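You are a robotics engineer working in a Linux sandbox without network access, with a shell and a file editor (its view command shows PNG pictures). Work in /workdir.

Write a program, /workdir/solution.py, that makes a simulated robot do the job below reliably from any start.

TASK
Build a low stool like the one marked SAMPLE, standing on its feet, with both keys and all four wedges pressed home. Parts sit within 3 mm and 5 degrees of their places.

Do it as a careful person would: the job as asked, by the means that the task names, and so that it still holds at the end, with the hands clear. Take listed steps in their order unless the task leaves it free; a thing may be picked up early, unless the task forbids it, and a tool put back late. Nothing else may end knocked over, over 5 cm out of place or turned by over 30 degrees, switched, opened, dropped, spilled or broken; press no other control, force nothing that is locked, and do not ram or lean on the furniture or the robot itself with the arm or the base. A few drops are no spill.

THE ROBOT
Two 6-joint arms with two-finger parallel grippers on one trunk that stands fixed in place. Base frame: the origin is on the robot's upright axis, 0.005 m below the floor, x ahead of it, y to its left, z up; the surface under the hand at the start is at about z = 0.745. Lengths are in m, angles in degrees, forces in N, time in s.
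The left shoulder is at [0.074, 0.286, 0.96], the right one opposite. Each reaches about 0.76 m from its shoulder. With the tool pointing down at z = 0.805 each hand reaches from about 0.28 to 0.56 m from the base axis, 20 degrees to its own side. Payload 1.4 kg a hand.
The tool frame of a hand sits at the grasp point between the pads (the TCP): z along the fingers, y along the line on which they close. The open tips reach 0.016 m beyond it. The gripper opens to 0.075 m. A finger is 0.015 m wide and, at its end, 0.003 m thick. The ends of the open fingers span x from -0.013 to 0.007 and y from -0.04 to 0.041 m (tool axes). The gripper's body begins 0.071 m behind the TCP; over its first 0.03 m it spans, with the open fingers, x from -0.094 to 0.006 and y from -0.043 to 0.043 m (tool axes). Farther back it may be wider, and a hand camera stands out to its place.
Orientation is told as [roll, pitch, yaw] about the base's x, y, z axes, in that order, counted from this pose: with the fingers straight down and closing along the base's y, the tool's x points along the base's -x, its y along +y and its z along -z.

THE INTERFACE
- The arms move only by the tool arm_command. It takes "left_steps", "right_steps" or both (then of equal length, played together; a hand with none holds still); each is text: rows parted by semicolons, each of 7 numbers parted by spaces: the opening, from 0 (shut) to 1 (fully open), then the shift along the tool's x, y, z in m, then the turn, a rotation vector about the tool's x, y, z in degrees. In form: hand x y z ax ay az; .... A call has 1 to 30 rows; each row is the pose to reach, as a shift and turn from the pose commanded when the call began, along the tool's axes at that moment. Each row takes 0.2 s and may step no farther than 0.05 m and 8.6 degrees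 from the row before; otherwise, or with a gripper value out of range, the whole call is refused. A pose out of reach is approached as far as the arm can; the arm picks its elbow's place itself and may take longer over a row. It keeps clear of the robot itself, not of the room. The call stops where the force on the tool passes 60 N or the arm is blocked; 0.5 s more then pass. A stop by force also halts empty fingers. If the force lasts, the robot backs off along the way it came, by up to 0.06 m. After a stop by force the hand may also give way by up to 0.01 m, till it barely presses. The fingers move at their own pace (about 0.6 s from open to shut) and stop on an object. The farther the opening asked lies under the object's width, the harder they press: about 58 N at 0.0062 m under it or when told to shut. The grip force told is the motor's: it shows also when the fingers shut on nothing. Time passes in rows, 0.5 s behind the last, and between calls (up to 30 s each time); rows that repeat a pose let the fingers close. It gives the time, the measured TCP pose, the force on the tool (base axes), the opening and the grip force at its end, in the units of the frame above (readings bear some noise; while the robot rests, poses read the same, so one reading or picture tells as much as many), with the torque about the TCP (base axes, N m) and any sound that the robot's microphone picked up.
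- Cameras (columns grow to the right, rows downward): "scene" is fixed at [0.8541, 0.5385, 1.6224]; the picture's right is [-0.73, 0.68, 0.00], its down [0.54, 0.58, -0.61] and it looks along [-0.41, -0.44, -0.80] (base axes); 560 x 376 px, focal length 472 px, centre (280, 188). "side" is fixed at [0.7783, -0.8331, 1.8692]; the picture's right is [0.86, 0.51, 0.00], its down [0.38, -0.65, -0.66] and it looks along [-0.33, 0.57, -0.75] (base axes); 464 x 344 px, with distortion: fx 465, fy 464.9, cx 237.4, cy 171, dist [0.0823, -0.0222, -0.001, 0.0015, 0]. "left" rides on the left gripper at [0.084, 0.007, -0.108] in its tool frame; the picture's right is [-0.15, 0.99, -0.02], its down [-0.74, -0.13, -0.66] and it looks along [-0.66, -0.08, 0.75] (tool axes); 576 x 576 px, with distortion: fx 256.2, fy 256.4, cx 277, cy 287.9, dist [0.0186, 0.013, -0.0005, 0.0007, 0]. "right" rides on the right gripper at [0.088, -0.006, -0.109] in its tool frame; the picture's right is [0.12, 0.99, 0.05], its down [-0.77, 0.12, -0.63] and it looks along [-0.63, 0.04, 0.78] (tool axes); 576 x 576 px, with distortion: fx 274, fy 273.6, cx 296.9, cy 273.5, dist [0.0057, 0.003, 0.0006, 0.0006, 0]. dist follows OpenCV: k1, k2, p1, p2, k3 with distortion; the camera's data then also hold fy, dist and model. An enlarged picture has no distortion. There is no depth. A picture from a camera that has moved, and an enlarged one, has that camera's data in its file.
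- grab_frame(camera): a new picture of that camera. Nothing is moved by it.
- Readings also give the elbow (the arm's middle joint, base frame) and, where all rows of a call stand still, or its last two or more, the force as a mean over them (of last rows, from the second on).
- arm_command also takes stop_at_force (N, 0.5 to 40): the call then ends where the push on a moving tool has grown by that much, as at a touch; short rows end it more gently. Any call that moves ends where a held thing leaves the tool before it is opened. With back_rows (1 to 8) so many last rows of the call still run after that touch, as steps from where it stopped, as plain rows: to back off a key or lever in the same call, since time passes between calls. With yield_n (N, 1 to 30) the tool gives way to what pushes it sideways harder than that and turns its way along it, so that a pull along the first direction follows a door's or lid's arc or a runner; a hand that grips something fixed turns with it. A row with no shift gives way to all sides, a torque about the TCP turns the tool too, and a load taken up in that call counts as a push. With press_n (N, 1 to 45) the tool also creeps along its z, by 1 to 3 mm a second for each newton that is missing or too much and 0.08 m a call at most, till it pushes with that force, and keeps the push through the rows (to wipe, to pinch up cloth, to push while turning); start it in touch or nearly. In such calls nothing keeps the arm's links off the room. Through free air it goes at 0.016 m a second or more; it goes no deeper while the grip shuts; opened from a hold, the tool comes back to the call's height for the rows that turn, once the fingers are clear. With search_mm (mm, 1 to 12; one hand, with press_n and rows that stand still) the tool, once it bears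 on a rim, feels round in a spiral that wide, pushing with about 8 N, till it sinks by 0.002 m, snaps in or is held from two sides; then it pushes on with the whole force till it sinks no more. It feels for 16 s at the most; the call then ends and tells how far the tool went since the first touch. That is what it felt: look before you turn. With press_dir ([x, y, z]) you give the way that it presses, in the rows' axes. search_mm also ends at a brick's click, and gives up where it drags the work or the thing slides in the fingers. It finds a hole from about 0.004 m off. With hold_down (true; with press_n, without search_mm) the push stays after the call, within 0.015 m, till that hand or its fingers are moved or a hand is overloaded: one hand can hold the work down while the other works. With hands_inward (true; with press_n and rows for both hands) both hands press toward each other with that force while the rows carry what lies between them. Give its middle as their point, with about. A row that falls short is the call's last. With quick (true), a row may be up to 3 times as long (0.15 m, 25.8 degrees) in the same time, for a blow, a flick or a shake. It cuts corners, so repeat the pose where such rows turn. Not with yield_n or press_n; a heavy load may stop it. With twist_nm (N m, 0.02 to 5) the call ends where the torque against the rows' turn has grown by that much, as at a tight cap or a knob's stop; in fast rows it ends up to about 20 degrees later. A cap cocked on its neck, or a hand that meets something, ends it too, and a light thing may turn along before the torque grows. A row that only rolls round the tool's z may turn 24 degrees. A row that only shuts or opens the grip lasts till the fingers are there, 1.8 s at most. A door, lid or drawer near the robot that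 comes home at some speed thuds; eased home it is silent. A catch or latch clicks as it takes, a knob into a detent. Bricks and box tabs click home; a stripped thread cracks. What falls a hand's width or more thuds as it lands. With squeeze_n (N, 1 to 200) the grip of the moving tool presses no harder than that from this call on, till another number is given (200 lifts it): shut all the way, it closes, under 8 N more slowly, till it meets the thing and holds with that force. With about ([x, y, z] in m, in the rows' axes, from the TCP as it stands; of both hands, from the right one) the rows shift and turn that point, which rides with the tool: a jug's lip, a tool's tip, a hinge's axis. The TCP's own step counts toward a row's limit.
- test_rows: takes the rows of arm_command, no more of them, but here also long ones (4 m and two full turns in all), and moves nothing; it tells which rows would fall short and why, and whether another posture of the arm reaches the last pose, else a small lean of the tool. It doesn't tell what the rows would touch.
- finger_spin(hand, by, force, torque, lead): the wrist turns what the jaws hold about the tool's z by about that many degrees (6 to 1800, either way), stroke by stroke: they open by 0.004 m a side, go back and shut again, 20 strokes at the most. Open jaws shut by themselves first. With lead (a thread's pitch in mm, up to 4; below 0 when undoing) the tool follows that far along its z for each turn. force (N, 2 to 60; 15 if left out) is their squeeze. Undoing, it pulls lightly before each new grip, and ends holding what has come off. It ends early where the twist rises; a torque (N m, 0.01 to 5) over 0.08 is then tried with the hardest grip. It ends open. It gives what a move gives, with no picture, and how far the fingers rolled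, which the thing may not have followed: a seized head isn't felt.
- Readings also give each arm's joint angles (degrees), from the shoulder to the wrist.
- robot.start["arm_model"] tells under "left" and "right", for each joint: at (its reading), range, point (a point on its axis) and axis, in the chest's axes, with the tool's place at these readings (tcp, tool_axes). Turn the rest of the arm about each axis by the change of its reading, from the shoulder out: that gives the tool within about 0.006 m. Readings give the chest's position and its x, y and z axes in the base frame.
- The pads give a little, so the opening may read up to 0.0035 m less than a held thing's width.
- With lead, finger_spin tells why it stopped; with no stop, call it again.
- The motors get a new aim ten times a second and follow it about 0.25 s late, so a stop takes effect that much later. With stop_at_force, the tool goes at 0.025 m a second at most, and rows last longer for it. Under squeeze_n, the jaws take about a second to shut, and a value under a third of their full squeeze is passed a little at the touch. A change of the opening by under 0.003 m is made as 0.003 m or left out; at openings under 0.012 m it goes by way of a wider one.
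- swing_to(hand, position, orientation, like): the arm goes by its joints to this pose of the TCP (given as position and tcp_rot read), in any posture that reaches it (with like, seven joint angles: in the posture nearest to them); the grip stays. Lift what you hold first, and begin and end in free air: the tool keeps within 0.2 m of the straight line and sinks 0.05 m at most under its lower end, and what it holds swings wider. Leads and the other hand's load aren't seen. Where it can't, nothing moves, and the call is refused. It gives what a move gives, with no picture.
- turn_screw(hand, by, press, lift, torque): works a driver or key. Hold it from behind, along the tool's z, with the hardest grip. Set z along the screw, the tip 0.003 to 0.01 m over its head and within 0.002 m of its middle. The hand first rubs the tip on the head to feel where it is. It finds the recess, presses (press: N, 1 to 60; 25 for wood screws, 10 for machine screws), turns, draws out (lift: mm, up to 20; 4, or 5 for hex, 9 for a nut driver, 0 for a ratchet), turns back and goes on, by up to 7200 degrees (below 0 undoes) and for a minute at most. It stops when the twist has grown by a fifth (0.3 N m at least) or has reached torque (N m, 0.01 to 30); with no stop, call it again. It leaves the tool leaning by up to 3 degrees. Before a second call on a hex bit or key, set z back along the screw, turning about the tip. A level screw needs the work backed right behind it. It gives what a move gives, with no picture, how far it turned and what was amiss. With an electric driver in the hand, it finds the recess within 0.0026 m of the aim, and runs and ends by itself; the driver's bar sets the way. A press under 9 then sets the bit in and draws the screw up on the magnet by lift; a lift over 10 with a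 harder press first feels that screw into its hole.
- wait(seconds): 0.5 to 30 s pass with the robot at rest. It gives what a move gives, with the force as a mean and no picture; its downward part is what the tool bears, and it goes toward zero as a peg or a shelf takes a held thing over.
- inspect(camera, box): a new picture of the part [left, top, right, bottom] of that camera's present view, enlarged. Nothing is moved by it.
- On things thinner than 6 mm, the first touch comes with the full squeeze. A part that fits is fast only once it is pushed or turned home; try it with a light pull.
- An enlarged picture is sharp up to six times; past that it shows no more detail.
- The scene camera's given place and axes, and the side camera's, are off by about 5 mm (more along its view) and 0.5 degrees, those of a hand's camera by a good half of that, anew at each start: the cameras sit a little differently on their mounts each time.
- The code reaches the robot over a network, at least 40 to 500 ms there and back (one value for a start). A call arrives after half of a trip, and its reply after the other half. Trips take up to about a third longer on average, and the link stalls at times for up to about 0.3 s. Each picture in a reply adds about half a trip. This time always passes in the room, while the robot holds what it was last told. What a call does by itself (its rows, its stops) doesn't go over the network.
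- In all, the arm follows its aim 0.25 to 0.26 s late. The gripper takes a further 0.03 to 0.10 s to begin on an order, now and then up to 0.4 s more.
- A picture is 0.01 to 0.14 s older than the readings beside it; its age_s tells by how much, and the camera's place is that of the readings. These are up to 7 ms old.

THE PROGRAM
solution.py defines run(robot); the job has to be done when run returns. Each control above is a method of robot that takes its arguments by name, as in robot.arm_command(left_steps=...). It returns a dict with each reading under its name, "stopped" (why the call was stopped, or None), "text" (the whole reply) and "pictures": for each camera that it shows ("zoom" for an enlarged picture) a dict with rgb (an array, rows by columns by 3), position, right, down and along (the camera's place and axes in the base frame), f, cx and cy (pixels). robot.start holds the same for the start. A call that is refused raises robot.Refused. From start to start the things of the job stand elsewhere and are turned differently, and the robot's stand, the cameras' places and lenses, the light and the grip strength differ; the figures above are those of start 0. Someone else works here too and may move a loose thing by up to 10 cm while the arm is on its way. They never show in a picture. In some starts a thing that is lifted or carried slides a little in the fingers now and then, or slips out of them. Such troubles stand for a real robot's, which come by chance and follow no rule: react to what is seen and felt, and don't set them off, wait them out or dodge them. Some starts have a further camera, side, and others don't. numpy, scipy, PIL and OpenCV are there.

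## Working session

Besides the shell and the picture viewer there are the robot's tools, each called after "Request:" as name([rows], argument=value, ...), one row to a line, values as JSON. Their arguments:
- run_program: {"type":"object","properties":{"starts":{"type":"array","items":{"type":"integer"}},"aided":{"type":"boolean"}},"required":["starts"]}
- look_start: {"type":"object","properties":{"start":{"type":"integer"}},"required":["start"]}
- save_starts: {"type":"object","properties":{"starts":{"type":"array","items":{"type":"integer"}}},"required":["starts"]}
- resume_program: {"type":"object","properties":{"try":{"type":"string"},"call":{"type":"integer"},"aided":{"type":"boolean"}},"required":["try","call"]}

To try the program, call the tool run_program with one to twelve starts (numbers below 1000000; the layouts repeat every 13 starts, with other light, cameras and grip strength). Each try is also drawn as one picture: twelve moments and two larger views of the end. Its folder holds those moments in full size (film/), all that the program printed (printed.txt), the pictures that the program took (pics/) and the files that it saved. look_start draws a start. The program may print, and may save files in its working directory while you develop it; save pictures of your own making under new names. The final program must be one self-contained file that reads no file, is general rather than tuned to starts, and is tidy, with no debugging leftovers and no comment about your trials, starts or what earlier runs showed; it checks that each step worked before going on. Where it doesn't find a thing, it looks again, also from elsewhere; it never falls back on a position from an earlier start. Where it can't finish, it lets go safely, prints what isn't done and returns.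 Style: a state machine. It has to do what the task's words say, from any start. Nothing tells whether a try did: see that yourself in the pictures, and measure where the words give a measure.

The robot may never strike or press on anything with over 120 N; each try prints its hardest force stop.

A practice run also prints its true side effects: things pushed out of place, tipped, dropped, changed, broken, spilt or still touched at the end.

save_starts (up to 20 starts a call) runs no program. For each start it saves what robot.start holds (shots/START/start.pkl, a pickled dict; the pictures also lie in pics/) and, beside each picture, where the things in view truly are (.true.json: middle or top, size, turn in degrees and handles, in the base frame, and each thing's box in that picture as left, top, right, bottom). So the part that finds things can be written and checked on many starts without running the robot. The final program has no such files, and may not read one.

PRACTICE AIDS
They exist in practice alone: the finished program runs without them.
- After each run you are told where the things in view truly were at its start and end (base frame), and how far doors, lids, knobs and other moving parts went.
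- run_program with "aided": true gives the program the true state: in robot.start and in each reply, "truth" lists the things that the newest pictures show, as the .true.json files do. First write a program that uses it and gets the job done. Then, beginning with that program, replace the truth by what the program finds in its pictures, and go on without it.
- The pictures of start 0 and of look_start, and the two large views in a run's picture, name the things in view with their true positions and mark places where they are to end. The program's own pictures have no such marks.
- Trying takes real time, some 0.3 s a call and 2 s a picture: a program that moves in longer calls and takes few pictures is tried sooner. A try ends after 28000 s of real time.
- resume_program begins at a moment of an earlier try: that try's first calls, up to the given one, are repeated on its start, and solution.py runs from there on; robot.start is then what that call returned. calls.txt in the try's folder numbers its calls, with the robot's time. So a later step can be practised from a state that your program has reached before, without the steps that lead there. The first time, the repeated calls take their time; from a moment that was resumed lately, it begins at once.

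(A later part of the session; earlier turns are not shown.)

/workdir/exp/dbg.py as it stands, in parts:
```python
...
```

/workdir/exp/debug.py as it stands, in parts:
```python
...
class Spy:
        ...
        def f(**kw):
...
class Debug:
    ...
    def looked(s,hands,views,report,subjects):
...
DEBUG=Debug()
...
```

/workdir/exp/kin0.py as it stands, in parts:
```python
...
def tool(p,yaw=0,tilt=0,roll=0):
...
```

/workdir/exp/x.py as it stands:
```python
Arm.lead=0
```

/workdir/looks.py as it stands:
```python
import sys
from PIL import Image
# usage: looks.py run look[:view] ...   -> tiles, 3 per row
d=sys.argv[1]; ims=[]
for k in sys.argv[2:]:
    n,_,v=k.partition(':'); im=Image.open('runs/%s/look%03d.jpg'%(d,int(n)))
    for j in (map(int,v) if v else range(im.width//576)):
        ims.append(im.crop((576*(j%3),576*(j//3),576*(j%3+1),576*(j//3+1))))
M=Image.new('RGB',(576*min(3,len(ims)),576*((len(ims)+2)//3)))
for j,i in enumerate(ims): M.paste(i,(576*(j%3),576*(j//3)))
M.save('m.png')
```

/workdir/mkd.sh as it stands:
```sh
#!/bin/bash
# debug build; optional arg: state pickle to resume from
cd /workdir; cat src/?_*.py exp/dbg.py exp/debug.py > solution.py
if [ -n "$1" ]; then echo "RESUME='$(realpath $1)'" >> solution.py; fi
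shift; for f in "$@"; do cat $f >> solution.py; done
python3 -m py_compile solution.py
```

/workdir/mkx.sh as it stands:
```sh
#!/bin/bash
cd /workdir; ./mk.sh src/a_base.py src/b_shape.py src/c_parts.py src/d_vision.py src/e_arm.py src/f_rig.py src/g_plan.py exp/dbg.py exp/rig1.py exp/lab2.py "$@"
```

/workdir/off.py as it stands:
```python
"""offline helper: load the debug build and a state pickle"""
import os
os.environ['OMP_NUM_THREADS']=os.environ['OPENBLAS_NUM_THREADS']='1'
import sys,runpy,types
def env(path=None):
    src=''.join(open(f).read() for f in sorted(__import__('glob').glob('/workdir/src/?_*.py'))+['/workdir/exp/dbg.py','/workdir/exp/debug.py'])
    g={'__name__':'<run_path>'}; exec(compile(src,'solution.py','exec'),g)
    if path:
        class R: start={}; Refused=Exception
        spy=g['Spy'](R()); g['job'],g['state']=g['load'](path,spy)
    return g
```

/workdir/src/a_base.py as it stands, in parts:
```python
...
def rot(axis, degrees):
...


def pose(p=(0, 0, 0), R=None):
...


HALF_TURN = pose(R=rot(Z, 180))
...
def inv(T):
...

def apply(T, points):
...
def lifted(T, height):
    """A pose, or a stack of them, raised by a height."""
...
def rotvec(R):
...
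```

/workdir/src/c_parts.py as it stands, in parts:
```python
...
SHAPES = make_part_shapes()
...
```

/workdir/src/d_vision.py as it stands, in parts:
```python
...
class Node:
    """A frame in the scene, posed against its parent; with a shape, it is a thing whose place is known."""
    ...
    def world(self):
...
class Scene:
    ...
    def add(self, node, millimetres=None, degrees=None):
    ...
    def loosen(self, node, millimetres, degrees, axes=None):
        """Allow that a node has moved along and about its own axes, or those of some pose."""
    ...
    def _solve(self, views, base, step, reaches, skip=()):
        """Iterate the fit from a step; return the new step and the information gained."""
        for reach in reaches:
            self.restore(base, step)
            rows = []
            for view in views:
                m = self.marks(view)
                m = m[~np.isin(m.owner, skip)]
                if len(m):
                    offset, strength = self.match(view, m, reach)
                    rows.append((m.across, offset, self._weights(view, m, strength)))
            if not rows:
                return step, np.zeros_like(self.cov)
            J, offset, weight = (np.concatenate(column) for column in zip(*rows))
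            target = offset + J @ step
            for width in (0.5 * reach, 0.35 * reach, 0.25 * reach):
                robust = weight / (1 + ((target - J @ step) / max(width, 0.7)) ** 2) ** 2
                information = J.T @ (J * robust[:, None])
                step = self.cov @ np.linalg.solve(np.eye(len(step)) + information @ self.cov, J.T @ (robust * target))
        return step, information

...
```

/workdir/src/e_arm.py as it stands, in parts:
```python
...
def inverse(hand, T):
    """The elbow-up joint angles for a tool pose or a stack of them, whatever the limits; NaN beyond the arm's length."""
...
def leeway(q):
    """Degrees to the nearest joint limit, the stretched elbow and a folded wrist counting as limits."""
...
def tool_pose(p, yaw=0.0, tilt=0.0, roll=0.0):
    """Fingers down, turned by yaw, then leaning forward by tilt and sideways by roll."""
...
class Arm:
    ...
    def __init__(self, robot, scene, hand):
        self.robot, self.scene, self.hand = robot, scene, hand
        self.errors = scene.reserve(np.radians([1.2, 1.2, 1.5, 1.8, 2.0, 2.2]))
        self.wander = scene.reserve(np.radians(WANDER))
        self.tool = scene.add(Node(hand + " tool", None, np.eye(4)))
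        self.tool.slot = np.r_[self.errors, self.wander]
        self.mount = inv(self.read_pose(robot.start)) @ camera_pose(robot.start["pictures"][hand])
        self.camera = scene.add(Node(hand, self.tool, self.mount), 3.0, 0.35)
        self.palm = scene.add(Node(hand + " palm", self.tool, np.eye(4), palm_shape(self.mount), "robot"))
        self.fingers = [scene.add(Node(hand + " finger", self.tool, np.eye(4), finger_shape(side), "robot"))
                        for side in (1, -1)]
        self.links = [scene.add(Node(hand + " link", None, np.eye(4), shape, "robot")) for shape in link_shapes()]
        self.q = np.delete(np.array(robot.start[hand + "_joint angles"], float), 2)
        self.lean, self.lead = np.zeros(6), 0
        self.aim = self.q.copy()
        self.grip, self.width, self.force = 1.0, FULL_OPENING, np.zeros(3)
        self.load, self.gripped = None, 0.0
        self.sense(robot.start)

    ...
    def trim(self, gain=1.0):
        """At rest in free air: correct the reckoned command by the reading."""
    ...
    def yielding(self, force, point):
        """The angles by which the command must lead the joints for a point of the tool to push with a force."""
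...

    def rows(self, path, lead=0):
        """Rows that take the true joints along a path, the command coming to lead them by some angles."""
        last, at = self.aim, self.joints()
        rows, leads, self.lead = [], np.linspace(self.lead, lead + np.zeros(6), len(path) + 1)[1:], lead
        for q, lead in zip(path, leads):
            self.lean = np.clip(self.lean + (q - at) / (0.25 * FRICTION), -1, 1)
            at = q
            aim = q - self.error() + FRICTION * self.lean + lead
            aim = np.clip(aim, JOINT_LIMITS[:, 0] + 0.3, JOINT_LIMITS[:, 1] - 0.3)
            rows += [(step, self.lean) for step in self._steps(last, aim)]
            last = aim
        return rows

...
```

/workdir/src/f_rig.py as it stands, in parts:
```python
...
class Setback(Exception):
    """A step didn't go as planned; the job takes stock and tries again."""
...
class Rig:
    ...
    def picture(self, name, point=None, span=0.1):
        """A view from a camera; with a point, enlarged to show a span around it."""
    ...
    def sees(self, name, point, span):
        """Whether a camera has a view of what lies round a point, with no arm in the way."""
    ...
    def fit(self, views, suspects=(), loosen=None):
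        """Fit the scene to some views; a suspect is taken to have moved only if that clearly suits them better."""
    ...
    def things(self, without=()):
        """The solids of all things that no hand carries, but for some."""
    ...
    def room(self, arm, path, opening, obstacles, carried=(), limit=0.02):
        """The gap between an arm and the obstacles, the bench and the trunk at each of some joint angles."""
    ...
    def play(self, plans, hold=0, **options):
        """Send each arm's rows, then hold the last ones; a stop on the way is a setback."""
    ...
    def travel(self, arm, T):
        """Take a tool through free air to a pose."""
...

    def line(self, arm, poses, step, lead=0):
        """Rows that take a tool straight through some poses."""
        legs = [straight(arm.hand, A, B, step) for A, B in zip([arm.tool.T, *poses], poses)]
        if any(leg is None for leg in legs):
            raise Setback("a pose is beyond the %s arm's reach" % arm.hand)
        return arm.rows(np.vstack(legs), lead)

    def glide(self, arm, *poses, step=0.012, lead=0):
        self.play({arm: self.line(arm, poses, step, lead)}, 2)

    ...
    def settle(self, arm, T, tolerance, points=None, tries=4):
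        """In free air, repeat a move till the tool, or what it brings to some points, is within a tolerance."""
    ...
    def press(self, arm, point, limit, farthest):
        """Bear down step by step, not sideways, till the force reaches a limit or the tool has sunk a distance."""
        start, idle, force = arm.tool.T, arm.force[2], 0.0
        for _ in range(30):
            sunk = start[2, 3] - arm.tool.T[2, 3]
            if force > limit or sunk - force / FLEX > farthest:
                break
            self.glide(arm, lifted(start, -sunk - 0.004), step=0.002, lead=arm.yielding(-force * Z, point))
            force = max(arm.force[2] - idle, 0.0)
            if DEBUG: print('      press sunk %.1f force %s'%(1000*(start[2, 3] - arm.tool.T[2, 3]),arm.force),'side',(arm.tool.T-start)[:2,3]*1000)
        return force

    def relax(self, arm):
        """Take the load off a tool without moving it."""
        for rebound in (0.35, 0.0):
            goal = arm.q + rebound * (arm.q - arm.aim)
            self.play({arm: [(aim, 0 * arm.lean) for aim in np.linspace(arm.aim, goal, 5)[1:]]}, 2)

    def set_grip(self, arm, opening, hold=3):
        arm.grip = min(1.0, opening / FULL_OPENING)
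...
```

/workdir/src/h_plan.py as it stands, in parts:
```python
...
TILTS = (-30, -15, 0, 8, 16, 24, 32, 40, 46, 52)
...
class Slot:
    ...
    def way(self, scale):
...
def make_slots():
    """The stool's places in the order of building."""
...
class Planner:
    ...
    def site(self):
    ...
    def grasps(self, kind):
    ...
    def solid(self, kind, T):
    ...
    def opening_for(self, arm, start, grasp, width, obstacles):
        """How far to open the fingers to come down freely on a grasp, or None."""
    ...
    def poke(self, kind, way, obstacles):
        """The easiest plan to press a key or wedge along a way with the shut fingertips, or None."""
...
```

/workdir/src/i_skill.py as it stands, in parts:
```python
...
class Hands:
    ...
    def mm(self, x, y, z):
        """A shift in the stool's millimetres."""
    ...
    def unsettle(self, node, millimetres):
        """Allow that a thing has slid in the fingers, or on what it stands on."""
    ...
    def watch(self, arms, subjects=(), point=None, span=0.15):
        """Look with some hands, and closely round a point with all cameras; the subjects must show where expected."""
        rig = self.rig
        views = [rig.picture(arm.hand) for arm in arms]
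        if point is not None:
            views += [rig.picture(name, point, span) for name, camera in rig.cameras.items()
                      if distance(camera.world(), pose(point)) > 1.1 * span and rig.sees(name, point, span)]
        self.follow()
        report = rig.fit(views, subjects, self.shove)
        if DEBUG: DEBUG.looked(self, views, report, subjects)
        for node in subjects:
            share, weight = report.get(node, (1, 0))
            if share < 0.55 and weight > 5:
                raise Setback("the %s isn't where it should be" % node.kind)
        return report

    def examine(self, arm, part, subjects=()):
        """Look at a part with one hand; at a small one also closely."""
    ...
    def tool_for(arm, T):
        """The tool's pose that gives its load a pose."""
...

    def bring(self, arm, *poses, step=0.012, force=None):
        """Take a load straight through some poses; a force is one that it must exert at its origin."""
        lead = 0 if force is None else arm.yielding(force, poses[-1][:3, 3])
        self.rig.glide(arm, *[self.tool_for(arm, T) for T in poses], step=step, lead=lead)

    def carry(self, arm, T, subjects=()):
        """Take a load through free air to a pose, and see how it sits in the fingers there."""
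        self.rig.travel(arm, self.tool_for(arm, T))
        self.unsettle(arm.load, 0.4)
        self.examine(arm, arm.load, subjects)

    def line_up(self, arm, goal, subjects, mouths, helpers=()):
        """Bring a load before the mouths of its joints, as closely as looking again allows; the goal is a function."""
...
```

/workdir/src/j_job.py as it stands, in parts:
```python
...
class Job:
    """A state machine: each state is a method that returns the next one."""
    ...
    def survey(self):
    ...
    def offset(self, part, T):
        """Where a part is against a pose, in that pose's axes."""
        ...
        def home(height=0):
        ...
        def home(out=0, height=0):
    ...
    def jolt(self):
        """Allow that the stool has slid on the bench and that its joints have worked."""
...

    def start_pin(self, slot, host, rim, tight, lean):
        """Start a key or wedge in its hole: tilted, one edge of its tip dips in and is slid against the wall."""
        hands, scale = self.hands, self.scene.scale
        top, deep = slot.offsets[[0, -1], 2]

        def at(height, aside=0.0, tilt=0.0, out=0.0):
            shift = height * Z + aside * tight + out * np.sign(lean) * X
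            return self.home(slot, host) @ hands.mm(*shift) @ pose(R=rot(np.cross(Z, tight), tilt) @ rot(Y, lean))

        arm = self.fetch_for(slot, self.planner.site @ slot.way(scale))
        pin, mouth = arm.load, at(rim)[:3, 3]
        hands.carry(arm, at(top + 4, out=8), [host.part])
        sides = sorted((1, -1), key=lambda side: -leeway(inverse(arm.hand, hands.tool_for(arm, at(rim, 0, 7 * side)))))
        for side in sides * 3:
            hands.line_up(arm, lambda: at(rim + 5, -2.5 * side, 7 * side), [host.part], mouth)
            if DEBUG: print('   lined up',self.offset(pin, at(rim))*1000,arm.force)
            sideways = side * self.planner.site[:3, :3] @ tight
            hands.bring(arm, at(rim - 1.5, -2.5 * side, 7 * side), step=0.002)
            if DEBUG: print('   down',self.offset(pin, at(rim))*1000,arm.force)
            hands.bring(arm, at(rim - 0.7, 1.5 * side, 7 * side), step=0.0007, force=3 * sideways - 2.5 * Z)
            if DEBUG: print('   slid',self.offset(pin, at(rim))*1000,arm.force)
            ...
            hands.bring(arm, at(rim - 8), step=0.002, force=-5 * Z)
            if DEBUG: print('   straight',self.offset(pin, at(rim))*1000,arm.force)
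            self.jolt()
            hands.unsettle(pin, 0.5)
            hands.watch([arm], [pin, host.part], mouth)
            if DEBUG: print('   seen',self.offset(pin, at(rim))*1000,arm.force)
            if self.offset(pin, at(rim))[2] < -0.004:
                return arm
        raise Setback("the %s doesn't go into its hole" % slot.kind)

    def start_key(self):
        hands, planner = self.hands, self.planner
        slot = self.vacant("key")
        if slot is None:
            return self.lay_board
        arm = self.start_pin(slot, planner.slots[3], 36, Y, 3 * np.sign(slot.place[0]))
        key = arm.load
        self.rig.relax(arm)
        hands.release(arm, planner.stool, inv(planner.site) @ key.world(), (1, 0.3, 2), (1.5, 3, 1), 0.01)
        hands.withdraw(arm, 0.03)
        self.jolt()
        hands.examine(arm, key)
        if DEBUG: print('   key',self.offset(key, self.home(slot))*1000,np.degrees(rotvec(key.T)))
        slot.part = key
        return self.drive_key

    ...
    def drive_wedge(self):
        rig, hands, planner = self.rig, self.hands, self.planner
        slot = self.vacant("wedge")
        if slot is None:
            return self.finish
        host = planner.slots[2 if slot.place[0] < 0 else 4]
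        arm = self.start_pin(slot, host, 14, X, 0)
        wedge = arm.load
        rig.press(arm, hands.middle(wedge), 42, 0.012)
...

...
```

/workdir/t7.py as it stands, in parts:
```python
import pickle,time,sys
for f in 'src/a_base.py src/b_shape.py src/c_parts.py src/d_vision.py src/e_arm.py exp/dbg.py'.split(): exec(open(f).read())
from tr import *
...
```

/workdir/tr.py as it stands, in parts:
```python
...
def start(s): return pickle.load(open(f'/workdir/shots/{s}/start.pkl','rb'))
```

```bash
cd /workdir && python3 - <<'EOF'
p='src/i_skill.py'; s=open(p).read()
a=s.index("    def bring("); b=s.index("    def carry(")
s=s[:a]+'''    def bring(self, arm, *poses, step=0.012, forces=()):
        """Take a load straight through some poses, its origin exerting a force at each."""
        leads = [arm.yielding(force, T[:3, 3]) for force, T in zip(forces, poses)]
        self.rig.glide(arm, *[self.tool_for(arm, T) for T in poses], step=step, leads=leads)

'''+s[b:]
s=s.replace("            if share < 0.55 and weight > 5:\n","            if (share * weight + 3) / (weight + 3) < 0.5:\n")
open(p,'w').write(s)
p='src/e_arm.py'; s=open(p).read()
s=s.replace("rows, leads, self.lead = [], np.linspace(self.lead, lead + np.zeros(6), len(path) + 1)[1:], lead\n        for q, lead in zip(path, leads):","rows = []\n        for q, self.lead in itertools.zip_longest(path, leads, fillvalue=np.zeros(6)):")
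s=s.replace("def rows(self, path, lead=0):","def rows(self, path, leads=()):").replace("the command coming to lead","the command leading").replace("FRICTION * self.lean + lead","FRICTION * self.lean + self.lead").replace("np.zeros(6), 0\n","np.zeros(6), np.zeros(6)\n")
open(p,'w').write(s)
p='src/f_rig.py'; s=open(p).read()
s=s.replace("def line(self, arm, poses, step, lead=0):","def line(self, arm, poses, step, leads=()):")
s=s.replace("        return arm.rows(np.vstack(legs), lead)\n","""        leads = itertools.pairwise([arm.lead, *(leads or np.zeros((len(legs), 6)))])
        return arm.rows(np.vstack(legs), np.vstack([np.linspace(*pair, len(leg) + 1)[1:] for pair, leg in zip(leads, legs)]))
""")
s=s.replace('''step=0.012, lead=0):
        self.play({arm: self.line(arm, poses, step, lead)}, 2)''','''step=0.012, leads=()):
        self.play({arm: self.line(arm, poses, step, leads)}, 2)''')
s=s.replace("lead=arm.yielding(-force * Z, point))","leads=[arm.yielding(-force * Z, point)])")
s=s.replace('''5)[1:]]}, 2)
''','''5)[1:]]}, 2)
        arm.lead = np.zeros(6)
''')
open(p,'w').write(s)
p='src/j_job.py'; s=open(p).read()
a=s.index("        sides = sorted((1, -1)"); b=s.index("        raise Setback(\"the %s doesn't go into its hole")
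s=s[:a]+'''
        def has_room(T):
            q = inverse(arm.hand, hands.tool_for(arm, T))
            return leeway(q) > 2 and rig.room(arm, [q], arm.gripped + 0.008, rig.things())[0] > 0.001

        tilts = [next((side * tilt for tilt in (11, 8, 5) if has_room(at(rim - 5, 0, side * tilt))), 2 * side) for side in (1, -1)]
        for tilt in sorted(tilts, key=abs, reverse=True) * 4:
            side = np.sign(tilt)
            self.jolt()
            hands.line_up(arm, lambda: at(rim + 5, -2.5 * side, tilt), [host.part], mouth)
            if DEBUG: print('   lined up',tilt,self.offset(pin, at(rim))*1000,arm.force)
            wall = 2 * side * self.planner.site[:3, :3] @ tight
            steps = ((-2.5, -2.5, 0 * Z), (-2, 0.5, wall - Z), (-0.7, 0.5, wall - Z), (-6, 0.5, wall - 2 * Z))
            hands.bring(arm, *[at(rim + height, aside * side, tilt) for height, aside, _ in steps], step=0.001,
                        forces=[force for _, _, force in steps])
            if DEBUG: print('   slid',self.offset(pin, at(rim))*1000,arm.force)
            hands.bring(arm, at(rim - 8), step=0.005, forces=[-4 * Z])
            if DEBUG: print('   straight',self.offset(pin, at(rim))*1000,arm.force)
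            rig.relax(arm)
            self.jolt()
            hands.unsettle(pin, 0.5)
            hands.watch([arm], [host.part, pin], mouth)
            if DEBUG: print('   seen',self.offset(pin, at(rim))*1000,arm.force)
            if self.offset(pin, at(rim))[2] < -0.003:
                deepest = min(itertools.takewhile(lambda height: has_room(at(height)), np.arange(deep, -1, -3)), default=deep)
                rig.press(arm, mouth, force, self.offset(pin, at(deepest))[2] - 0.002)
                rig.relax(arm)
                return arm
'''+s[b:]
s=s.replace('''rim, tight, lean):
        """Start a key or wedge in its hole: tilted, one edge of its tip dips in and is slid against the wall."""
        hands, scale = self.hands, self.scene.scale''','''rim, tight, lean, force):
        """Start a key or wedge in its hole: tilted, one edge of its tip dips in and is slid against the wall."""
        rig, hands, scale = self.rig, self.hands, self.scene.scale''')
s=s.replace("3 * np.sign(slot.place[0]))\n        key = arm.load\n        self.rig.relax(arm)\n","3 * np.sign(slot.place[0]), 15)\n        key = arm.load\n").replace("14, X, 0)","14, X, 0, 15)")
open(p,'w').write(s)
EOF
echo "Arm.lead=np.zeros(6)" > exp/x.py; ./mkd.sh runs/023_start1/state_188.pkl exp/x.py
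```

```text
(no output)
```

Request:
resume_program(try="023_start1", call=188, aided=true)

```text
start 1: the program crashed; ended at 347 s after 68 calls; force stops 0; side effects: none; picture: runs/026_start1/film.png
truly, at the start (base frame, m): stool stretcher middle [0.504, -0.264, 0.759], turned -7.0 degrees; stool end middle [0.541, -0.368, 0.812], turned -95.0 degrees; stool foot middle [0.591, -0.017, 0.75], turned 129.0 degrees; seat board middle [0.538, 0.144, 0.747], turned 3.0 degrees; tusk key middle [0.407, -0.385, 0.772], turned -95.0 degrees; stool end middle [0.534, -0.443, 0.812], turned -95.0 degrees; stool foot middle [0.631, 0.421, 0.75], turned 98.0 degrees; seat board middle [0.588, 0.245, 0.747], turned 165.0 degrees; tusk key middle [0.402, -0.441, 0.772], turned -95.0 degrees; tenon wedge middle [0.36, -0.336, 0.763], turned -95.0 degrees; tenon wedge middle [0.356, -0.381, 0.763], turned -95.0 degrees; tenon wedge middle [0.351, -0.426, 0.763], turned -95.0 degrees; tenon wedge middle [0.347, -0.471, 0.763], turned -95.0 degrees
truly, at the end (base frame, m): stool stretcher middle [0.418, -0.135, 0.811], turned 89.0 degrees; stool end middle [0.418, -0.045, 0.814], turned -91.0 degrees; stool foot middle [0.418, -0.045, 0.75], turned 90.0 degrees; seat board middle [0.538, 0.144, 0.747], turned 3.0 degrees; tusk key middle [0.419, -0.029, 0.819], turned -91.0 degrees; stool end middle [0.416, -0.226, 0.814], turned -90.0 degrees; stool foot middle [0.416, -0.226, 0.75], turned 90.0 degrees; seat board middle [0.588, 0.245, 0.747], turned 165.0 degrees; tusk key middle [0.402, -0.441, 0.772], turned -95.0 degrees; tenon wedge middle [0.36, -0.336, 0.763], turned -95.0 degrees; tenon wedge middle [0.356, -0.381, 0.763],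 turned -95.0 degrees; tenon wedge middle [0.351, -0.426, 0.763], turned -95.0 degrees; tenon wedge middle [0.347, -0.471, 0.763], turned -95.0 degrees; sample stool middle [0.775, -0.018, 0.82], turned -133.0 degrees
5.6 -5.2] [-0.9  0.8  4.3]
   straight [-2.3  4.5 -8.1] [4.5 2.  3. ]
  look 56 [220] RLcs stretcher 0.88/193 e[-1.9 -0.8  2. ] z53.0 t0 | key 0.55/11 e[-0.7 -0.8  1.3] z78.0 t3   low: 
   seen [-0.7  0.1 -8.8] [-2.5 -1.2  0.3]
      press sunk 2.7 force [-0.2 -0.6  4.5] side [0.4 0.9]
  look 57 [230] RLRcs key 0.94/92 e[-0.2 -0.8  1.6] z75.0 t3   low: 
   key [-0.5  0.4 21.8] [ 1.2 -2.8  1.7]
STATE drive_key call 230 real 87 cpu 13 scale 0.940 floor 740.2
 PLAN key right at [ 0.   3.6 67.5] close x tilt 16 to [417.2 -26.3 793.7] -92
  look 58 [232] R key 1.00/21 e[-0.2 -0.8  1.6] z75.0 t3   low: 
      press sunk 4.2 force [1.1 0.8 2.2] side [ 0.1 -0.1]
      press sunk 6.8 force [-1.9 -1.9  3.7] side [1.1 0.8]
      press sunk 10.0 force [-0.6 -0.7  3.7] side [0.5 0.7]
      press sunk 13.9 force [1.4 1.4 4.5] side [ 0.1 -0.3]
      press sunk 17.8 force [-3.5 -3.   2.9] side [1.1 0.1]
      press sunk 20.7 force [-1.1 -2.1  3.5] side [-0.1 -0.8]
      press sunk 24.4 force [ 0.1 -0.6  5.4] side [-0.2 -0.4]
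      press sunk 27.3 force [ 0.9 -0.2  9.4] side [-0.7 -0.6]
      press sunk 28.8 force [-2.6 -2.1 15.3] side [-0.6 -0.7]
      press sunk 30.3 force [-2.5 -2.3 22.4] side [-0.7 -1.1]
      press sunk 33.7 force [-1.3 -1.1 27.3] side [-2.4 -2.6]
      press sunk 38.2 force [-0.7 -1.3 31.3] side [-3.3 -3.1]
      press sunk 39.9 force [-1.7 -2.3 38.3] side [-3.7 -2.1]
      press sunk 41.8 force [-3.6 -2.2 44.1] side [-3.4 -2. ]
  look 59 [256] RLRcs key 0.95/49 e[-0.7 -0.8  2. ] z51.0 t3   low: 
   key [ 2.1  0.2 -2.9] [-0.3 -3.1 -0.1]
STATE start_key call 256 real 148 cpu 15 scale 0.940 floor 740.2
Traceback (most recent call last):
  File "solution.py", line 2400, in run
    job,state=load(RESUME,robot); job.run(state)
                                  ~~~~~~~^^^^^^^
  File "solution.py", line 1930, in run
    state = state()
  File "solution.py", line 2206, in start_key
    arm = self.start_pin(slot, planner.slots[3], 36, Y, 3 * np.sign(slot.place[0]), 15)
  File "solution.py", line 2168, in start_pin
    arm = self.fetch_for(slot, self.planner.site @ slot.way(scale))
  File "solution.py", line 1994, in fetch_for
    raise Setback("no %s can be brought to its place" % slot.kind)
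<run_path>.Setback: no key can be brought to its place
```

```bash
cd /workdir; cat runs/026_start1/printed.txt | cut -c1-170 | grep -v '^ *File\|^ *[~^]' | head -150
```

```text
STATE start_key call 188 real 0 cpu 3 scale 0.940 floor 739.6
 PLAN key right at [ 0.   0.  51.7] close y tilt 32 to [411.7 -30.3 818.6] -91
  look 51 [191] R key 0.92/24 e[-5.1  1.1  1.6] z4.0 t0   low: stretcher:0.37/13
  look 52 [193] R key 0.92/21 e[-5.1  1.1  1.6] z4.0 t0   low: stretcher:0.44/12
  look 53 [200] RLRc key 0.92/161 e[-5.9  1.4  1.7] z50.0 t0   low: 
   MOVED stretcher in stool 0.77->0.85/121 [ 0.2  0.2 -0. ] [0.1 0.1 0. ]
  look 54 [205] RLRc key 0.85/101 e[-0.7 -0.5  2.1] z97.0 t5 | stretcher 0.85/121 e[-2.2  0.1  1.9] z53.0 t0   low: 
  look 55 [211] RLRcs key 0.86/65 e[-0.6 -0.   1.8] z94.0 t3 | stretcher 0.91/229 e[-2.3  0.2  1.9] z53.0 t0   low: 
   lined up 2 [-0.7 -2.3  5. ] [-4.4 -2.8 -0.5]
   slid [-0.7  5.6 -5.2] [-0.9  0.8  4.3]
   straight [-2.3  4.5 -8.1] [4.5 2.  3. ]
  look 56 [220] RLcs stretcher 0.88/193 e[-1.9 -0.8  2. ] z53.0 t0 | key 0.55/11 e[-0.7 -0.8  1.3] z78.0 t3   low: 
   seen [-0.7  0.1 -8.8] [-2.5 -1.2  0.3]
      press sunk 2.7 force [-0.2 -0.6  4.5] side [0.4 0.9]
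  look 57 [230] RLRcs key 0.94/92 e[-0.2 -0.8  1.6] z75.0 t3   low: 
   key [-0.5  0.4 21.8] [ 1.2 -2.8  1.7]
STATE drive_key call 230 real 87 cpu 13 scale 0.940 floor 740.2
 PLAN key right at [ 0.   3.6 67.5] close x tilt 16 to [417.2 -26.3 793.7] -92
  look 58 [232] R key 1.00/21 e[-0.2 -0.8  1.6] z75.0 t3   low: 
      press sunk 4.2 force [1.1 0.8 2.2] side [ 0.1 -0.1]
      press sunk 6.8 force [-1.9 -1.9  3.7] side [1.1 0.8]
      press sunk 10.0 force [-0.6 -0.7  3.7] side [0.5 0.7]
      press sunk 13.9 force [1.4 1.4 4.5] side [ 0.1 -0.3]
      press sunk 17.8 force [-3.5 -3.   2.9] side [1.1 0.1]
      press sunk 20.7 force [-1.1 -2.1  3.5] side [-0.1 -0.8]
      press sunk 24.4 force [ 0.1 -0.6  5.4] side [-0.2 -0.4]
      press sunk 27.3 force [ 0.9 -0.2  9.4] side [-0.7 -0.6]
      press sunk 28.8 force [-2.6 -2.1 15.3] side [-0.6 -0.7]
      press sunk 30.3 force [-2.5 -2.3 22.4] side [-0.7 -1.1]
      press sunk 33.7 force [-1.3 -1.1 27.3] side [-2.4 -2.6]
      press sunk 38.2 force [-0.7 -1.3 31.3] side [-3.3 -3.1]
      press sunk 39.9 force [-1.7 -2.3 38.3] side [-3.7 -2.1]
      press sunk 41.8 force [-3.6 -2.2 44.1] side [-3.4 -2. ]
  look 59 [256] RLRcs key 0.95/49 e[-0.7 -0.8  2. ] z51.0 t3   low: 
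   key [ 2.1  0.2 -2.9] [-0.3 -3.1 -0.1]
STATE start_key call 256 real 148 cpu 15 scale 0.940 floor 740.2
Traceback (most recent call last):
<run_path>.Setback: no key can be brought to its place
```

```bash
cd /workdir && cat > t20.py <<'EOF'
import off; globals().update({k:v for k,v in off.env('runs/026_start1/state_256.pkl').items() if k!='__name__'})
rig=job.rig; pl=job.planner; sc=job.scene
slot=pl.slots[6]; part=[p for p in job.parts if p.kind=='key' and p is not pl.slots[5].part][0]
g=pl.grasps('key'); way=pl.site@slot.way(sc.scale); obs=rig.things([part])
print((inv(job.home(pl.slots[4]))@pl.slots[4].part.world())[:3,3]*1000, np.degrees(rotvec(pl.slots[4].part.T)))
for arm in (pl.builder,):
  for i,(T,w) in enumerate(zip(g.T,g.width)):
    q=inverse(arm.hand,way@T)
    if leeway(q).min()<0: continue
    print(i,'xyz'[np.abs(T[:3,1]).argmax()],TILTS[i%10],'lee',leeway(q),'room',rig.room(arm,q,w+.008,obs)*1000,[(round(float(leeway(inverse(arm.hand,part.world()@f@T)))),leeway(inverse(arm.hand,part.world()@f@T))>0 and pl.opening_for(arm,part.world()@f,T,w,obs+[pl.solid('key',part.world())])) for f in (np.eye(4),HALF_TURN)])
EOF
python3 t20.py 2>&1 | sed 's/np.float64//g; s/np.False_/-/g'
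cat > exp/x.py <<'EOF'
def run(robot):
    robot=Spy(robot); DEBUG.z0=0.74
    job=Job(robot); job.survey(); rig=job.rig; sc=job.scene; hands=job.hands; sample=job.finder.sample
    s=[t for t in robot.start['truth'] if t['name']=='seat board'][0]['size'][0]/.28; print('true scale',s)
    slots=make_slots(); sample.shape=None; nodes=[]
    for slot in slots:
        T=slot.home(sc.scale)
        if slot.kind=='key': T=T@hands.mm(-2.25*np.sign(slot.place[0]),0,0)@pose(R=rot(Y,3.6*np.sign(slot.place[0])))
        big=slot.kind in('key','wedge')
        nodes.append(sc.add(Node(slot.kind,sample,T,SHAPES[slot.kind],'wood'),(1.5,.5,2.5) if big else 1.0,(0.2,2,0.2) if slot.kind=='key' else 0.1))
    c=sample.world()[:3,3]
    for side in (0.33,0.1):
      for hand,sg in (('left',1),('right',-1)):
        p=np.array([0.47,c[1]+sg*side,1.0]); yaw=math.degrees(math.atan2(c[1]-p[1],c[0]-p[0]))
        try: rig.travel(rig.arms[hand],tool_pose(p,yaw*0.8,40))
        except Setback as e: print(e)
      for x in (-105,105):
        pt=(sample.world()@hands.mm(x,0,100))[:3,3]
        for k in range(2):
          views=[rig.picture(n,pt,0.22) for n in rig.cameras if rig.sees(n,pt,0.22)]
          r=rig.fit(views)
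        DEBUG.looked(hands,views,r,[])
      print('scale',sc.scale)
      for n in nodes: print(n.kind,n.T[:3,3]/sc.scale*1000,np.degrees(rotvec(n.T)),'sd',np.sqrt(np.diag(sc.cov)[n.slot[:3]])*1000)
EOF
./mkd.sh "" exp/x.py
```

```text
[ 2.2 -0.4 -0. ] [-0.3 -0.2  0.9]
0 y -30 lee [31.1 34.8] room [6.6 0.3] [(25, (0.0294)), (33, (0.0294))]
1 y -15 lee [30.5 31.5] room [6.6 0.2] [(33, (0.0294)), (26, (0.0294))]
2 y 0 lee [24.2 24.2] room [ 6.6 -1. ] [(37, (0.0294)), (19, (0.0294))]
3 y 8 lee [20.1 20.1] room [ 6.5 -0.1] [(39, (0.0294)), (15, (0.0294))]
4 y 16 lee [15.7 15.7] room [6.3 0.1] [(40, (0.0294)), (10, (0.0294))]
5 y 24 lee [10.8 10.8] room [6.  0.5] [(41, (0.0294)), (5, (0.0294))]
6 y 32 lee [5.4 5.4] room [5.8 0.7] [(36, (0.0294)), (0, -)]
10 y -30 lee [14.  17.4] room [ 5.1 -1.7] [(33, (0.0294)), (25, (0.0294))]
11 y -15 lee [21.3 24.8] room [6.1 0.1] [(26, (0.0294)), (33, (0.0294))]
12 y 0 lee [26.3 30. ] room [ 6.6 -1. ] [(19, (0.0294)), (37, (0.0294))]
13 y 8 lee [28.1 31.9] room [ 6.6 -0.6] [(15, (0.0294)), (39, (0.0294))]
14 y 16 lee [29.4 33.2] room [6.6 0.4] [(10, (0.0294)), (40, (0.0294))]
15 y 24 lee [30.  33.8] room [6.6 0.4] [(5, (0.0294)), (41, (0.0294))]
16 y 32 lee [29.9 30.7] room [6.6 0.5] [(0, -), (36, (0.0294))]
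17 y 40 lee [26. 26.] room [6.6 0.6] [(-6, -), (28, (0.0294))]
18 y 46 lee [21.9 21.9] room [6.6 0.6] [(-11, -), (22, (0.0294))]
19 y 52 lee [16.5 16.5] room [6.5 0.6] [(-17, -), (16, (0.0294))]
21 x -15 lee [1.3 4.9] room [ 7.6 -4.9] [(17, (0.03551)), (-41, -)]
22 x 0 lee [22.3 26. ] room [10.5 -0.6] [(32, (0.03551)), (-43, -)]
23 x 8 lee [33.  34.5] room [11.5 -0.2] [(38, (0.03551)), (-45, -)]
24 x 16 lee [38.2 39.6] room [11.4 -0.7] [(43, (0.03551)), (-46, -)]
25 x 24 lee [43.1 44.4] room [11.4 -1.2] [(47, (0.03551)), (-48, -)]
26 x 32 lee [47.7 48.9] room [10.8 -1.5] [(43, (0.03551)), (-50, -)]
27 x 40 lee [42.5 39.9] room [11.7 -1.6] [(35, (0.03551)), (-52, -)]
28 x 46 lee [35.9 33.4] room [11.8 -1.6] [(29, (0.03551)), (-53, -)]
29 x 52 lee [29.4 27.1] room [10.3 -2.2] [(23, (0.03551)), (-54, -)]
```

Request:
run_program(starts=[0,1], aided=true)

```text
start 0: the program ran to its end; ended at 34 s after 41 calls; force stops 0; side effects: none; picture: runs/027_start0/film.png
truly, at the start (base frame, m): stool stretcher middle [0.498, -0.254, 0.767], turned 179.0 degrees; stool end middle [0.473, -0.36, 0.822], turned -96.0 degrees; stool foot middle [0.365, 0.092, 0.757], turned -157.0 degrees; seat board middle [0.44, -0.082, 0.754], turned 40.0 degrees; tusk key middle [0.341, -0.376, 0.78], turned -96.0 degrees; stool end middle [0.465, -0.439, 0.822], turned -96.0 degrees; stool foot middle [0.546, 0.133, 0.757], turned 173.0 degrees; seat board middle [0.358, 0.399, 0.754], turned 81.0 degrees; tusk key middle [0.334, -0.435, 0.78], turned -96.0 degrees; tenon wedge middle [0.291, -0.324, 0.771], turned -96.0 degrees; tenon wedge middle [0.286, -0.371, 0.771], turned -96.0 degrees; tenon wedge middle [0.281, -0.418, 0.771], turned -96.0 degrees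; tenon wedge middle [0.276, -0.466, 0.771], turned -96.0 degrees
truly, at the end (base frame, m): stool stretcher middle [0.498, -0.254, 0.767], turned 179.0 degrees; stool end middle [0.473, -0.36, 0.822], turned -96.0 degrees; stool foot middle [0.365, 0.092, 0.757], turned -157.0 degrees; seat board middle [0.44, -0.082, 0.754], turned 40.0 degrees; tusk key middle [0.341, -0.376, 0.78], turned -96.0 degrees; stool end middle [0.465, -0.439, 0.822], turned -96.0 degrees; stool foot middle [0.546, 0.133, 0.757], turned 173.0 degrees; seat board middle [0.358, 0.399, 0.754], turned 81.0 degrees; tusk key middle [0.334, -0.435, 0.78], turned -96.0 degrees; tenon wedge middle [0.291, -0.324, 0.771], turned -96.0 degrees; tenon wedge middle [0.286, -0.371, 0.771], turned -96.0 degrees; tenon wedge middle [0.281, -0.418, 0.771], turned -96.0 degrees; tenon wedge middle [0.276, -0.466, 0.771], turned -96.0 degrees; sample stool middle [0.793, -0.01, 0.831], turned 169.0 degrees
  look 0 [6] csLR    low: 
true scale 0.9892857142857143
  look 1 [16] LRcs    low: 
  look 2 [24] LRcs    low: end:0.47/8
scale 0.988174081863594
foot [-95.   -0.1  -0.3] [0.  0.2 0. ] sd [0.2 0.1 0.1]
foot [95.2 -0.1 -0.2] [-0.  0.  0.] sd [0.2 0.1 0.1]
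end [-94.7  -0.   24. ] [ 0.  -0.1 -0.1] sd [0.2 0.1 0.1]
stretcher [ 0.3 -0.1 55.9] [ 0.1 -0.   0. ] sd [0.1 0.1 0.1]
end [95.2  0.  24.1] [ 0.  -0.1 -0. ] sd [0.2 0.1 0.1]
key [-109.8    0.    57. ] [ 0.  -3.6  0. ] sd [1.5 0.5 2.5]
key [110.   -0.   59.5] [ 0.   3.6 -0. ] sd [0.3 0.2 0.2]
board [  0.1 -33.9 134. ] [ 0.1 -0.   0. ] sd [0.1 0.1 0.3]
board [  0.1  33.9 134. ] [ 0. -0.  0.] sd [0.1 0.1 0.3]
wedge [-94.9 -34.1 137.9] [ 0.  0. -0.] sd [0.2 0.1 0.3]
wedge [-95.   33.9 137.9] [ 0.  -0.  -0.1] sd [0.2 0.1 0.3]
wedge [ 95.2 -34.  138. ] [ 0. -0. -0.] sd [0.2 0.1 0.3]
wedge [ 95.1  34.  138.1] [ 0. -0. -0.] sd [0.2 0.1 0.3]
  look 3 [33] LRcs    low: 
  look 4 [41] LRcs    low: 
scale 0.9811010934227619
foot [-94.9  -0.2  -0.2] [ 0.   0.2 -0. ] sd [0.2 0.1 0.1]
foot [95.2 -0.1 -0.1] [-0.   0.1  0. ] sd [0.2 0.1 0.1]
end [-94.7  -0.1  24. ] [ 0.  -0.1 -0. ] sd [0.2 0.1 0.1]
stretcher [ 0.3 -0.1 56. ] [ 0. -0.  0.] sd [0.1 0.1 0.1]
end [95.2 -0.  24.1] [ 0.  -0.1 -0. ] sd [0.2 0.1 0.1]
key [-110.6    0.    57.4] [ 0.  -3.6  0. ] sd [1.5 0.5 2.5]
key [110.   -0.   59.6] [ 0.   3.6 -0. ] sd [0.3 0.2 0.1]
board [  0.1 -34.  134.1] [ 0.1 -0.   0. ] sd [0.1 0.1 0.2]
board [  0.1  33.9 134. ] [-0. -0.  0.] sd [0.1 0.1 0.2]
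wedge [-94.9 -34.1 138. ] [-0. -0. -0.] sd [0.2 0.1 0.2]
wedge [-94.9  33.9 138. ] [ 0.1 -0.  -0.1] sd [0.2 0.1 0.2]
wedge [ 95.2 -34.  138.1] [ 0.  -0.  -0.1] sd [0.2 0.1 0.2]
wedge [ 95.1  34.  138.1] [ 0.1 -0.  -0. ] sd [0.2 0.1 0.2]

start 1: the program ran to its end; ended at 30 s after 40 calls; force stops 0; side effects: none; picture: runs/027_start1/film.png
truly, at the start (base frame, m): stool stretcher middle [0.504, -0.264, 0.759], turned -7.0 degrees; stool end middle [0.541, -0.368, 0.812], turned -95.0 degrees; stool foot middle [0.591, -0.017, 0.75], turned 129.0 degrees; seat board middle [0.538, 0.144, 0.747], turned 3.0 degrees; tusk key middle [0.407, -0.385, 0.772], turned -95.0 degrees; stool end middle [0.534, -0.443, 0.812], turned -95.0 degrees; stool foot middle [0.631, 0.421, 0.75], turned 98.0 degrees; seat board middle [0.588, 0.245, 0.747], turned 165.0 degrees; tusk key middle [0.402, -0.441, 0.772], turned -95.0 degrees; tenon wedge middle [0.36, -0.336, 0.763], turned -95.0 degrees; tenon wedge middle [0.356, -0.381, 0.763], turned -95.0 degrees; tenon wedge middle [0.351, -0.426, 0.763], turned -95.0 degrees; tenon wedge middle [0.347, -0.471, 0.763], turned -95.0 degrees
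truly, at the end (base frame, m): stool stretcher middle [0.504, -0.264, 0.759], turned -7.0 degrees; stool end middle [0.541, -0.368, 0.812], turned -95.0 degrees; stool foot middle [0.591, -0.017, 0.75], turned 129.0 degrees; seat board middle [0.538, 0.144, 0.747], turned 3.0 degrees; tusk key middle [0.407, -0.385, 0.772], turned -95.0 degrees; stool end middle [0.534, -0.443, 0.812], turned -95.0 degrees; stool foot middle [0.631, 0.421, 0.75], turned 98.0 degrees; seat board middle [0.588, 0.245, 0.747], turned 165.0 degrees; tusk key middle [0.402, -0.441, 0.772], turned -95.0 degrees; tenon wedge middle [0.36, -0.336, 0.763], turned -95.0 degrees; tenon wedge middle [0.356, -0.381, 0.763], turned -95.0 degrees; tenon wedge middle [0.351, -0.426, 0.763], turned -95.0 degrees; tenon wedge middle [0.347, -0.471, 0.763], turned -95.0 degrees; sample stool middle [0.775, -0.018, 0.82], turned -133.0 degrees
  look 0 [6] csLR    low: 
true scale 0.9428571428571428
  look 1 [16] LRcs    low: 
  look 2 [22] Lcs    low: 
scale 0.9483525950737487
foot [-95.2  -0.    0.2] [-0.1 -0.1 -0. ] sd [0.2 0.1 0.1]
foot [94.9 -0.2 -0.1] [-0.1 -0.  -0. ] sd [0.2 0.1 0.1]
end [-95.2   0.   24.3] [-0.   0.1 -0. ] sd [0.2 0.1 0.1]
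stretcher [-0.1 -0.1 56. ] [ 0.1  0.1 -0.1] sd [0.1 0.2 0.1]
end [95.  -0.  24.1] [ 0. -0.  0.] sd [0.2 0.1 0.1]
key [-106.2    0.1   58. ] [-0.1  1.   0. ] sd [0.9 0.2 0.5]
key [107.1  -0.   57.8] [ 0.  -1.8  0. ] sd [0.9 0.5 2.5]
board [ -0.1 -33.9 134.2] [-0.1  0.1 -0. ] sd [0.1 0.1 0.3]
board [ -0.1  34.1 134.2] [-0.   0.1 -0. ] sd [0.1 0.1 0.3]
wedge [-95.  -33.8 138.3] [-0. -0.  0.] sd [0.2 0.1 0.3]
wedge [-95.   34.1 138.3] [ 0. -0.  0.] sd [0.2 0.1 0.3]
wedge [ 95.  -33.9 138. ] [ 0. -0.  0.] sd [0.2 0.1 0.3]
wedge [ 95.  34. 138.] [ 0. -0.  0.] sd [0.2 0.1 0.3]
  look 3 [32] LRcs    low: key:0.13/15
  look 4 [40] LRcs    low: key:0.19/7
scale 0.9417083340252349
foot [-95.2  -0.1   0.3] [-0.1 -0.2 -0. ] sd [0.2 0.1 0.1]
foot [95.  -0.2 -0. ] [-0.1 -0.2 -0. ] sd [0.2 0.1 0.1]
end [-95.2  -0.   24.4] [-0.1  0.1 -0. ] sd [0.2 0.1 0.1]
stretcher [-0.2 -0.2 56.1] [ 0.   0.1 -0.1] sd [0.1 0.1 0.1]
end [95.  -0.1 24.2] [-0. -0.  0.] sd [0.2 0.1 0.1]
key [-106.4    0.    58. ] [-0.1  1.3  0. ] sd [0.9 0.2 0.5]
key [107.3  -0.1  58.3] [ 0.  -2.1  0. ] sd [0.8 0.5 2.5]
board [ -0.1 -33.9 134.3] [-0.1  0.1 -0. ] sd [0.1 0.1 0.2]
board [ -0.1  34.  134.3] [-0.1  0.1 -0. ] sd [0.1 0.1 0.2]
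wedge [-95.1 -33.8 138.4] [-0. -0.  0.] sd [0.2 0.1 0.2]
wedge [-95.   34.1 138.4] [-0.  -0.1  0. ] sd [0.2 0.1 0.2]
wedge [ 95.  -33.9 138.2] [-0.  0.  0.] sd [0.2 0.1 0.2]
wedge [ 95.   34.  138.1] [ 0. -0.  0.] sd [0.2 0.1 0.2]
```

```bash
cd /workdir && cat > exp/x.py <<'EOF'
def drive_key(self):
    rig, hands, planner = self.rig, self.hands, self.planner
    slot = [slot for slot in planner.slots if slot.kind == "key" and slot.part][-1]
    key = slot.part
    length = SHAPES[slot.kind].high[2] * self.scene.scale
    def under_head():
        head = apply(key.world(), length * Z)
        return pose(head - length * Z, planner.site[:3, :3])
    depth = self.offset(key, self.home(slot))[2]
    plan = planner.poke("key", np.array([lifted(under_head(), h) for h in (0.015, 0, -depth)]), rig.things([key]))
    arm = plan.arm
    arm.grip = 0.0
    rig.travel(arm, lifted(under_head() @ plan.grasp, 0.015))
    hands.watch([arm], [key])
    for F in (7,12,18,24,32,42):
        rig.glide(arm, lifted(under_head() @ plan.grasp, 0.004))
        rig.settle(arm, lifted(under_head() @ plan.grasp, 0.004), 0.0012)
        start,idle,force=arm.tool.T,0,0
        for _ in range(40):
            sunk = start[2, 3] - arm.tool.T[2, 3]
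            if force>F or sunk>0.05: break
            rig.glide(arm, lifted(start, -sunk - (0.004 if F-force>8 or force<5 else 0.002)), step=0.002, leads=[arm.yielding(-force * Z, apply(key.world(), length * Z))])
            force=max(arm.force[2],0)
        print('F',F,'got',arm.force,'sunk %.1f'%(sunk*1000))
        rig.relax(arm)
        rig.glide(arm,lifted(arm.tool.T,0.02)); arm.trim(0.7)
        self.scene.loosen(key,(1.5,0.3,12 if F==7 else 3),(1,3,1))
        if F==7: key.T=slot.home(self.scene.scale)
        self.jolt()
        hands.examine(arm, key)
        print('   key',(inv(planner.slots[3].part.world())@key.world())[:3,3]/self.scene.scale*1000+(0,0,56),np.degrees(rotvec(key.T)),'end',self.offset(planner.slots[2].part,self.home(planner.slots[2]))*1000)
        print('   ',[{k:v for k,v in t.items() if k not in('name','box','size','boxes')} for t in rig.robot.truth if t['name']=='tusk key'][0])
Job.drive_key=drive_key
EOF
./mkd.sh runs/026_start1/state_230.pkl exp/x.py; python3 looks.py 027_start0 4:012
```

```text
(no output)
```

Request:
resume_program(try="026_start1", call=230, aided=true)

```text
start 1: the program ran to its end; ended at 432 s after 103 calls; force stops 0; side effects: none; picture: runs/028_start1/film.png
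truly, at the start (base frame, m): stool stretcher middle [0.504, -0.264, 0.759], turned -7.0 degrees; stool end middle [0.541, -0.368, 0.812], turned -95.0 degrees; stool foot middle [0.591, -0.017, 0.75], turned 129.0 degrees; seat board middle [0.538, 0.144, 0.747], turned 3.0 degrees; tusk key middle [0.407, -0.385, 0.772], turned -95.0 degrees; stool end middle [0.534, -0.443, 0.812], turned -95.0 degrees; stool foot middle [0.631, 0.421, 0.75], turned 98.0 degrees; seat board middle [0.588, 0.245, 0.747], turned 165.0 degrees; tusk key middle [0.402, -0.441, 0.772], turned -95.0 degrees; tenon wedge middle [0.36, -0.336, 0.763], turned -95.0 degrees; tenon wedge middle [0.356, -0.381, 0.763], turned -95.0 degrees; tenon wedge middle [0.351, -0.426, 0.763], turned -95.0 degrees; tenon wedge middle [0.347, -0.471, 0.763], turned -95.0 degrees
truly, at the end (base frame, m): stool stretcher middle [0.417, -0.135, 0.811], turned 89.0 degrees; stool end middle [0.418, -0.045, 0.814], turned -91.0 degrees; stool foot middle [0.418, -0.045, 0.75], turned 89.0 degrees; seat board middle [0.538, 0.144, 0.747], turned 3.0 degrees; tusk key middle [0.419, -0.03, 0.813], turned -91.0 degrees; stool end middle [0.415, -0.226, 0.814], turned -90.0 degrees; stool foot middle [0.415, -0.226, 0.75], turned 90.0 degrees; seat board middle [0.588, 0.245, 0.747], turned 165.0 degrees; tusk key middle [0.402, -0.441, 0.772], turned -95.0 degrees; tenon wedge middle [0.36, -0.336, 0.763], turned -95.0 degrees; tenon wedge middle [0.356, -0.381, 0.763], turned -95.0 degrees; tenon wedge middle [0.351, -0.426, 0.763], turned -95.0 degrees; tenon wedge middle [0.347, -0.471, 0.763], turned -95.0 degrees; sample stool middle [0.775, -0.018, 0.82], turned -133.0 degrees
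STATE drive_key call 230 real 59 cpu 3 scale 0.940 floor 740.2
  look 58 [232] R key 1.00/22 e[-0.2  0.2  1.6] z76.0 t3   low: 
F 7 got [ 2.7  1.4 10.3] sunk 27.5
  look 59 [249] RLRcs key 0.94/55 e[-0.4 -0.8  2.2] z53.0 t4   low: 
   key [-109.9   -0.1   56.9] [ 0.3 -3.4  0.2] end [0.2 0.1 0. ]
    {'centre': [0.418, -0.029, 0.821], 'yaw': -91.0, 'tilt': 4, 'foot_top_z': [0.791, 0.852]}
F 12 got [ 1.5  0.7 15.2] sunk 10.6
  look 60 [267] RLRcs key 0.96/48 e[0.2 0.  1.8] z49.0 t4   low: 
   key [-109.7   -0.2   53.3] [-0.9 -3.2  0.1] end [0.2 0.1 0. ]
    {'centre': [0.418, -0.03, 0.818], 'yaw': -91.0, 'tilt': 4, 'foot_top_z': [0.787, 0.849]}
F 18 got [ 0.   0.2 20.2] sunk 7.4
  look 61 [284] RLRcs key 0.98/50 e[ 0.1 -0.1  1.9] z49.0 t4   low: 
   key [-109.4   -0.8   52.4] [-1.6 -3.4  0. ] end [0.2 0.  0. ]
    {'centre': [0.418, -0.03, 0.817], 'yaw': -91.0, 'tilt': 4, 'foot_top_z': [0.787, 0.848]}
F 24 got [-2.4  0.6 24.1] sunk 12.3
  look 62 [300] RLRcs key 0.98/52 e[-0.9 -0.3  1.9] z47.0 t4   low: 
   key [-109.4   -1.    50.2] [-1.8 -3.3 -0.3] end [ 0.1 -0.1  0.1]
    {'centre': [0.419, -0.03, 0.815], 'yaw': -91.0, 'tilt': 4, 'foot_top_z': [0.785, 0.846]}
F 32 got [-4.3  0.1 36.9] sunk 19.2
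  look 63 [318] RLRs key 0.97/49 e[-0.8 -0.3  1.2] z45.0 t3   low: 
   key [-109.8   -1.1   48.4] [-1.7 -2.7  0.4] end [ 0.2 -0.2  0.1]
    {'centre': [0.419, -0.03, 0.814], 'yaw': -91.0, 'tilt': 3, 'foot_top_z': [0.783, 0.844]}
F 42 got [-1.4  2.6 43.5] sunk 17.9
  look 64 [333] RLRs key 0.96/48 e[-0.6 -0.5  1.3] z44.0 t3   low: 
   key [-109.5   -1.1   47.4] [-1.7 -2.9  0.1] end [ 0.2 -0.3  0.1]
    {'centre': [0.419, -0.03, 0.813], 'yaw': -91.0, 'tilt': 3, 'foot_top_z': [0.782, 0.843]}
```

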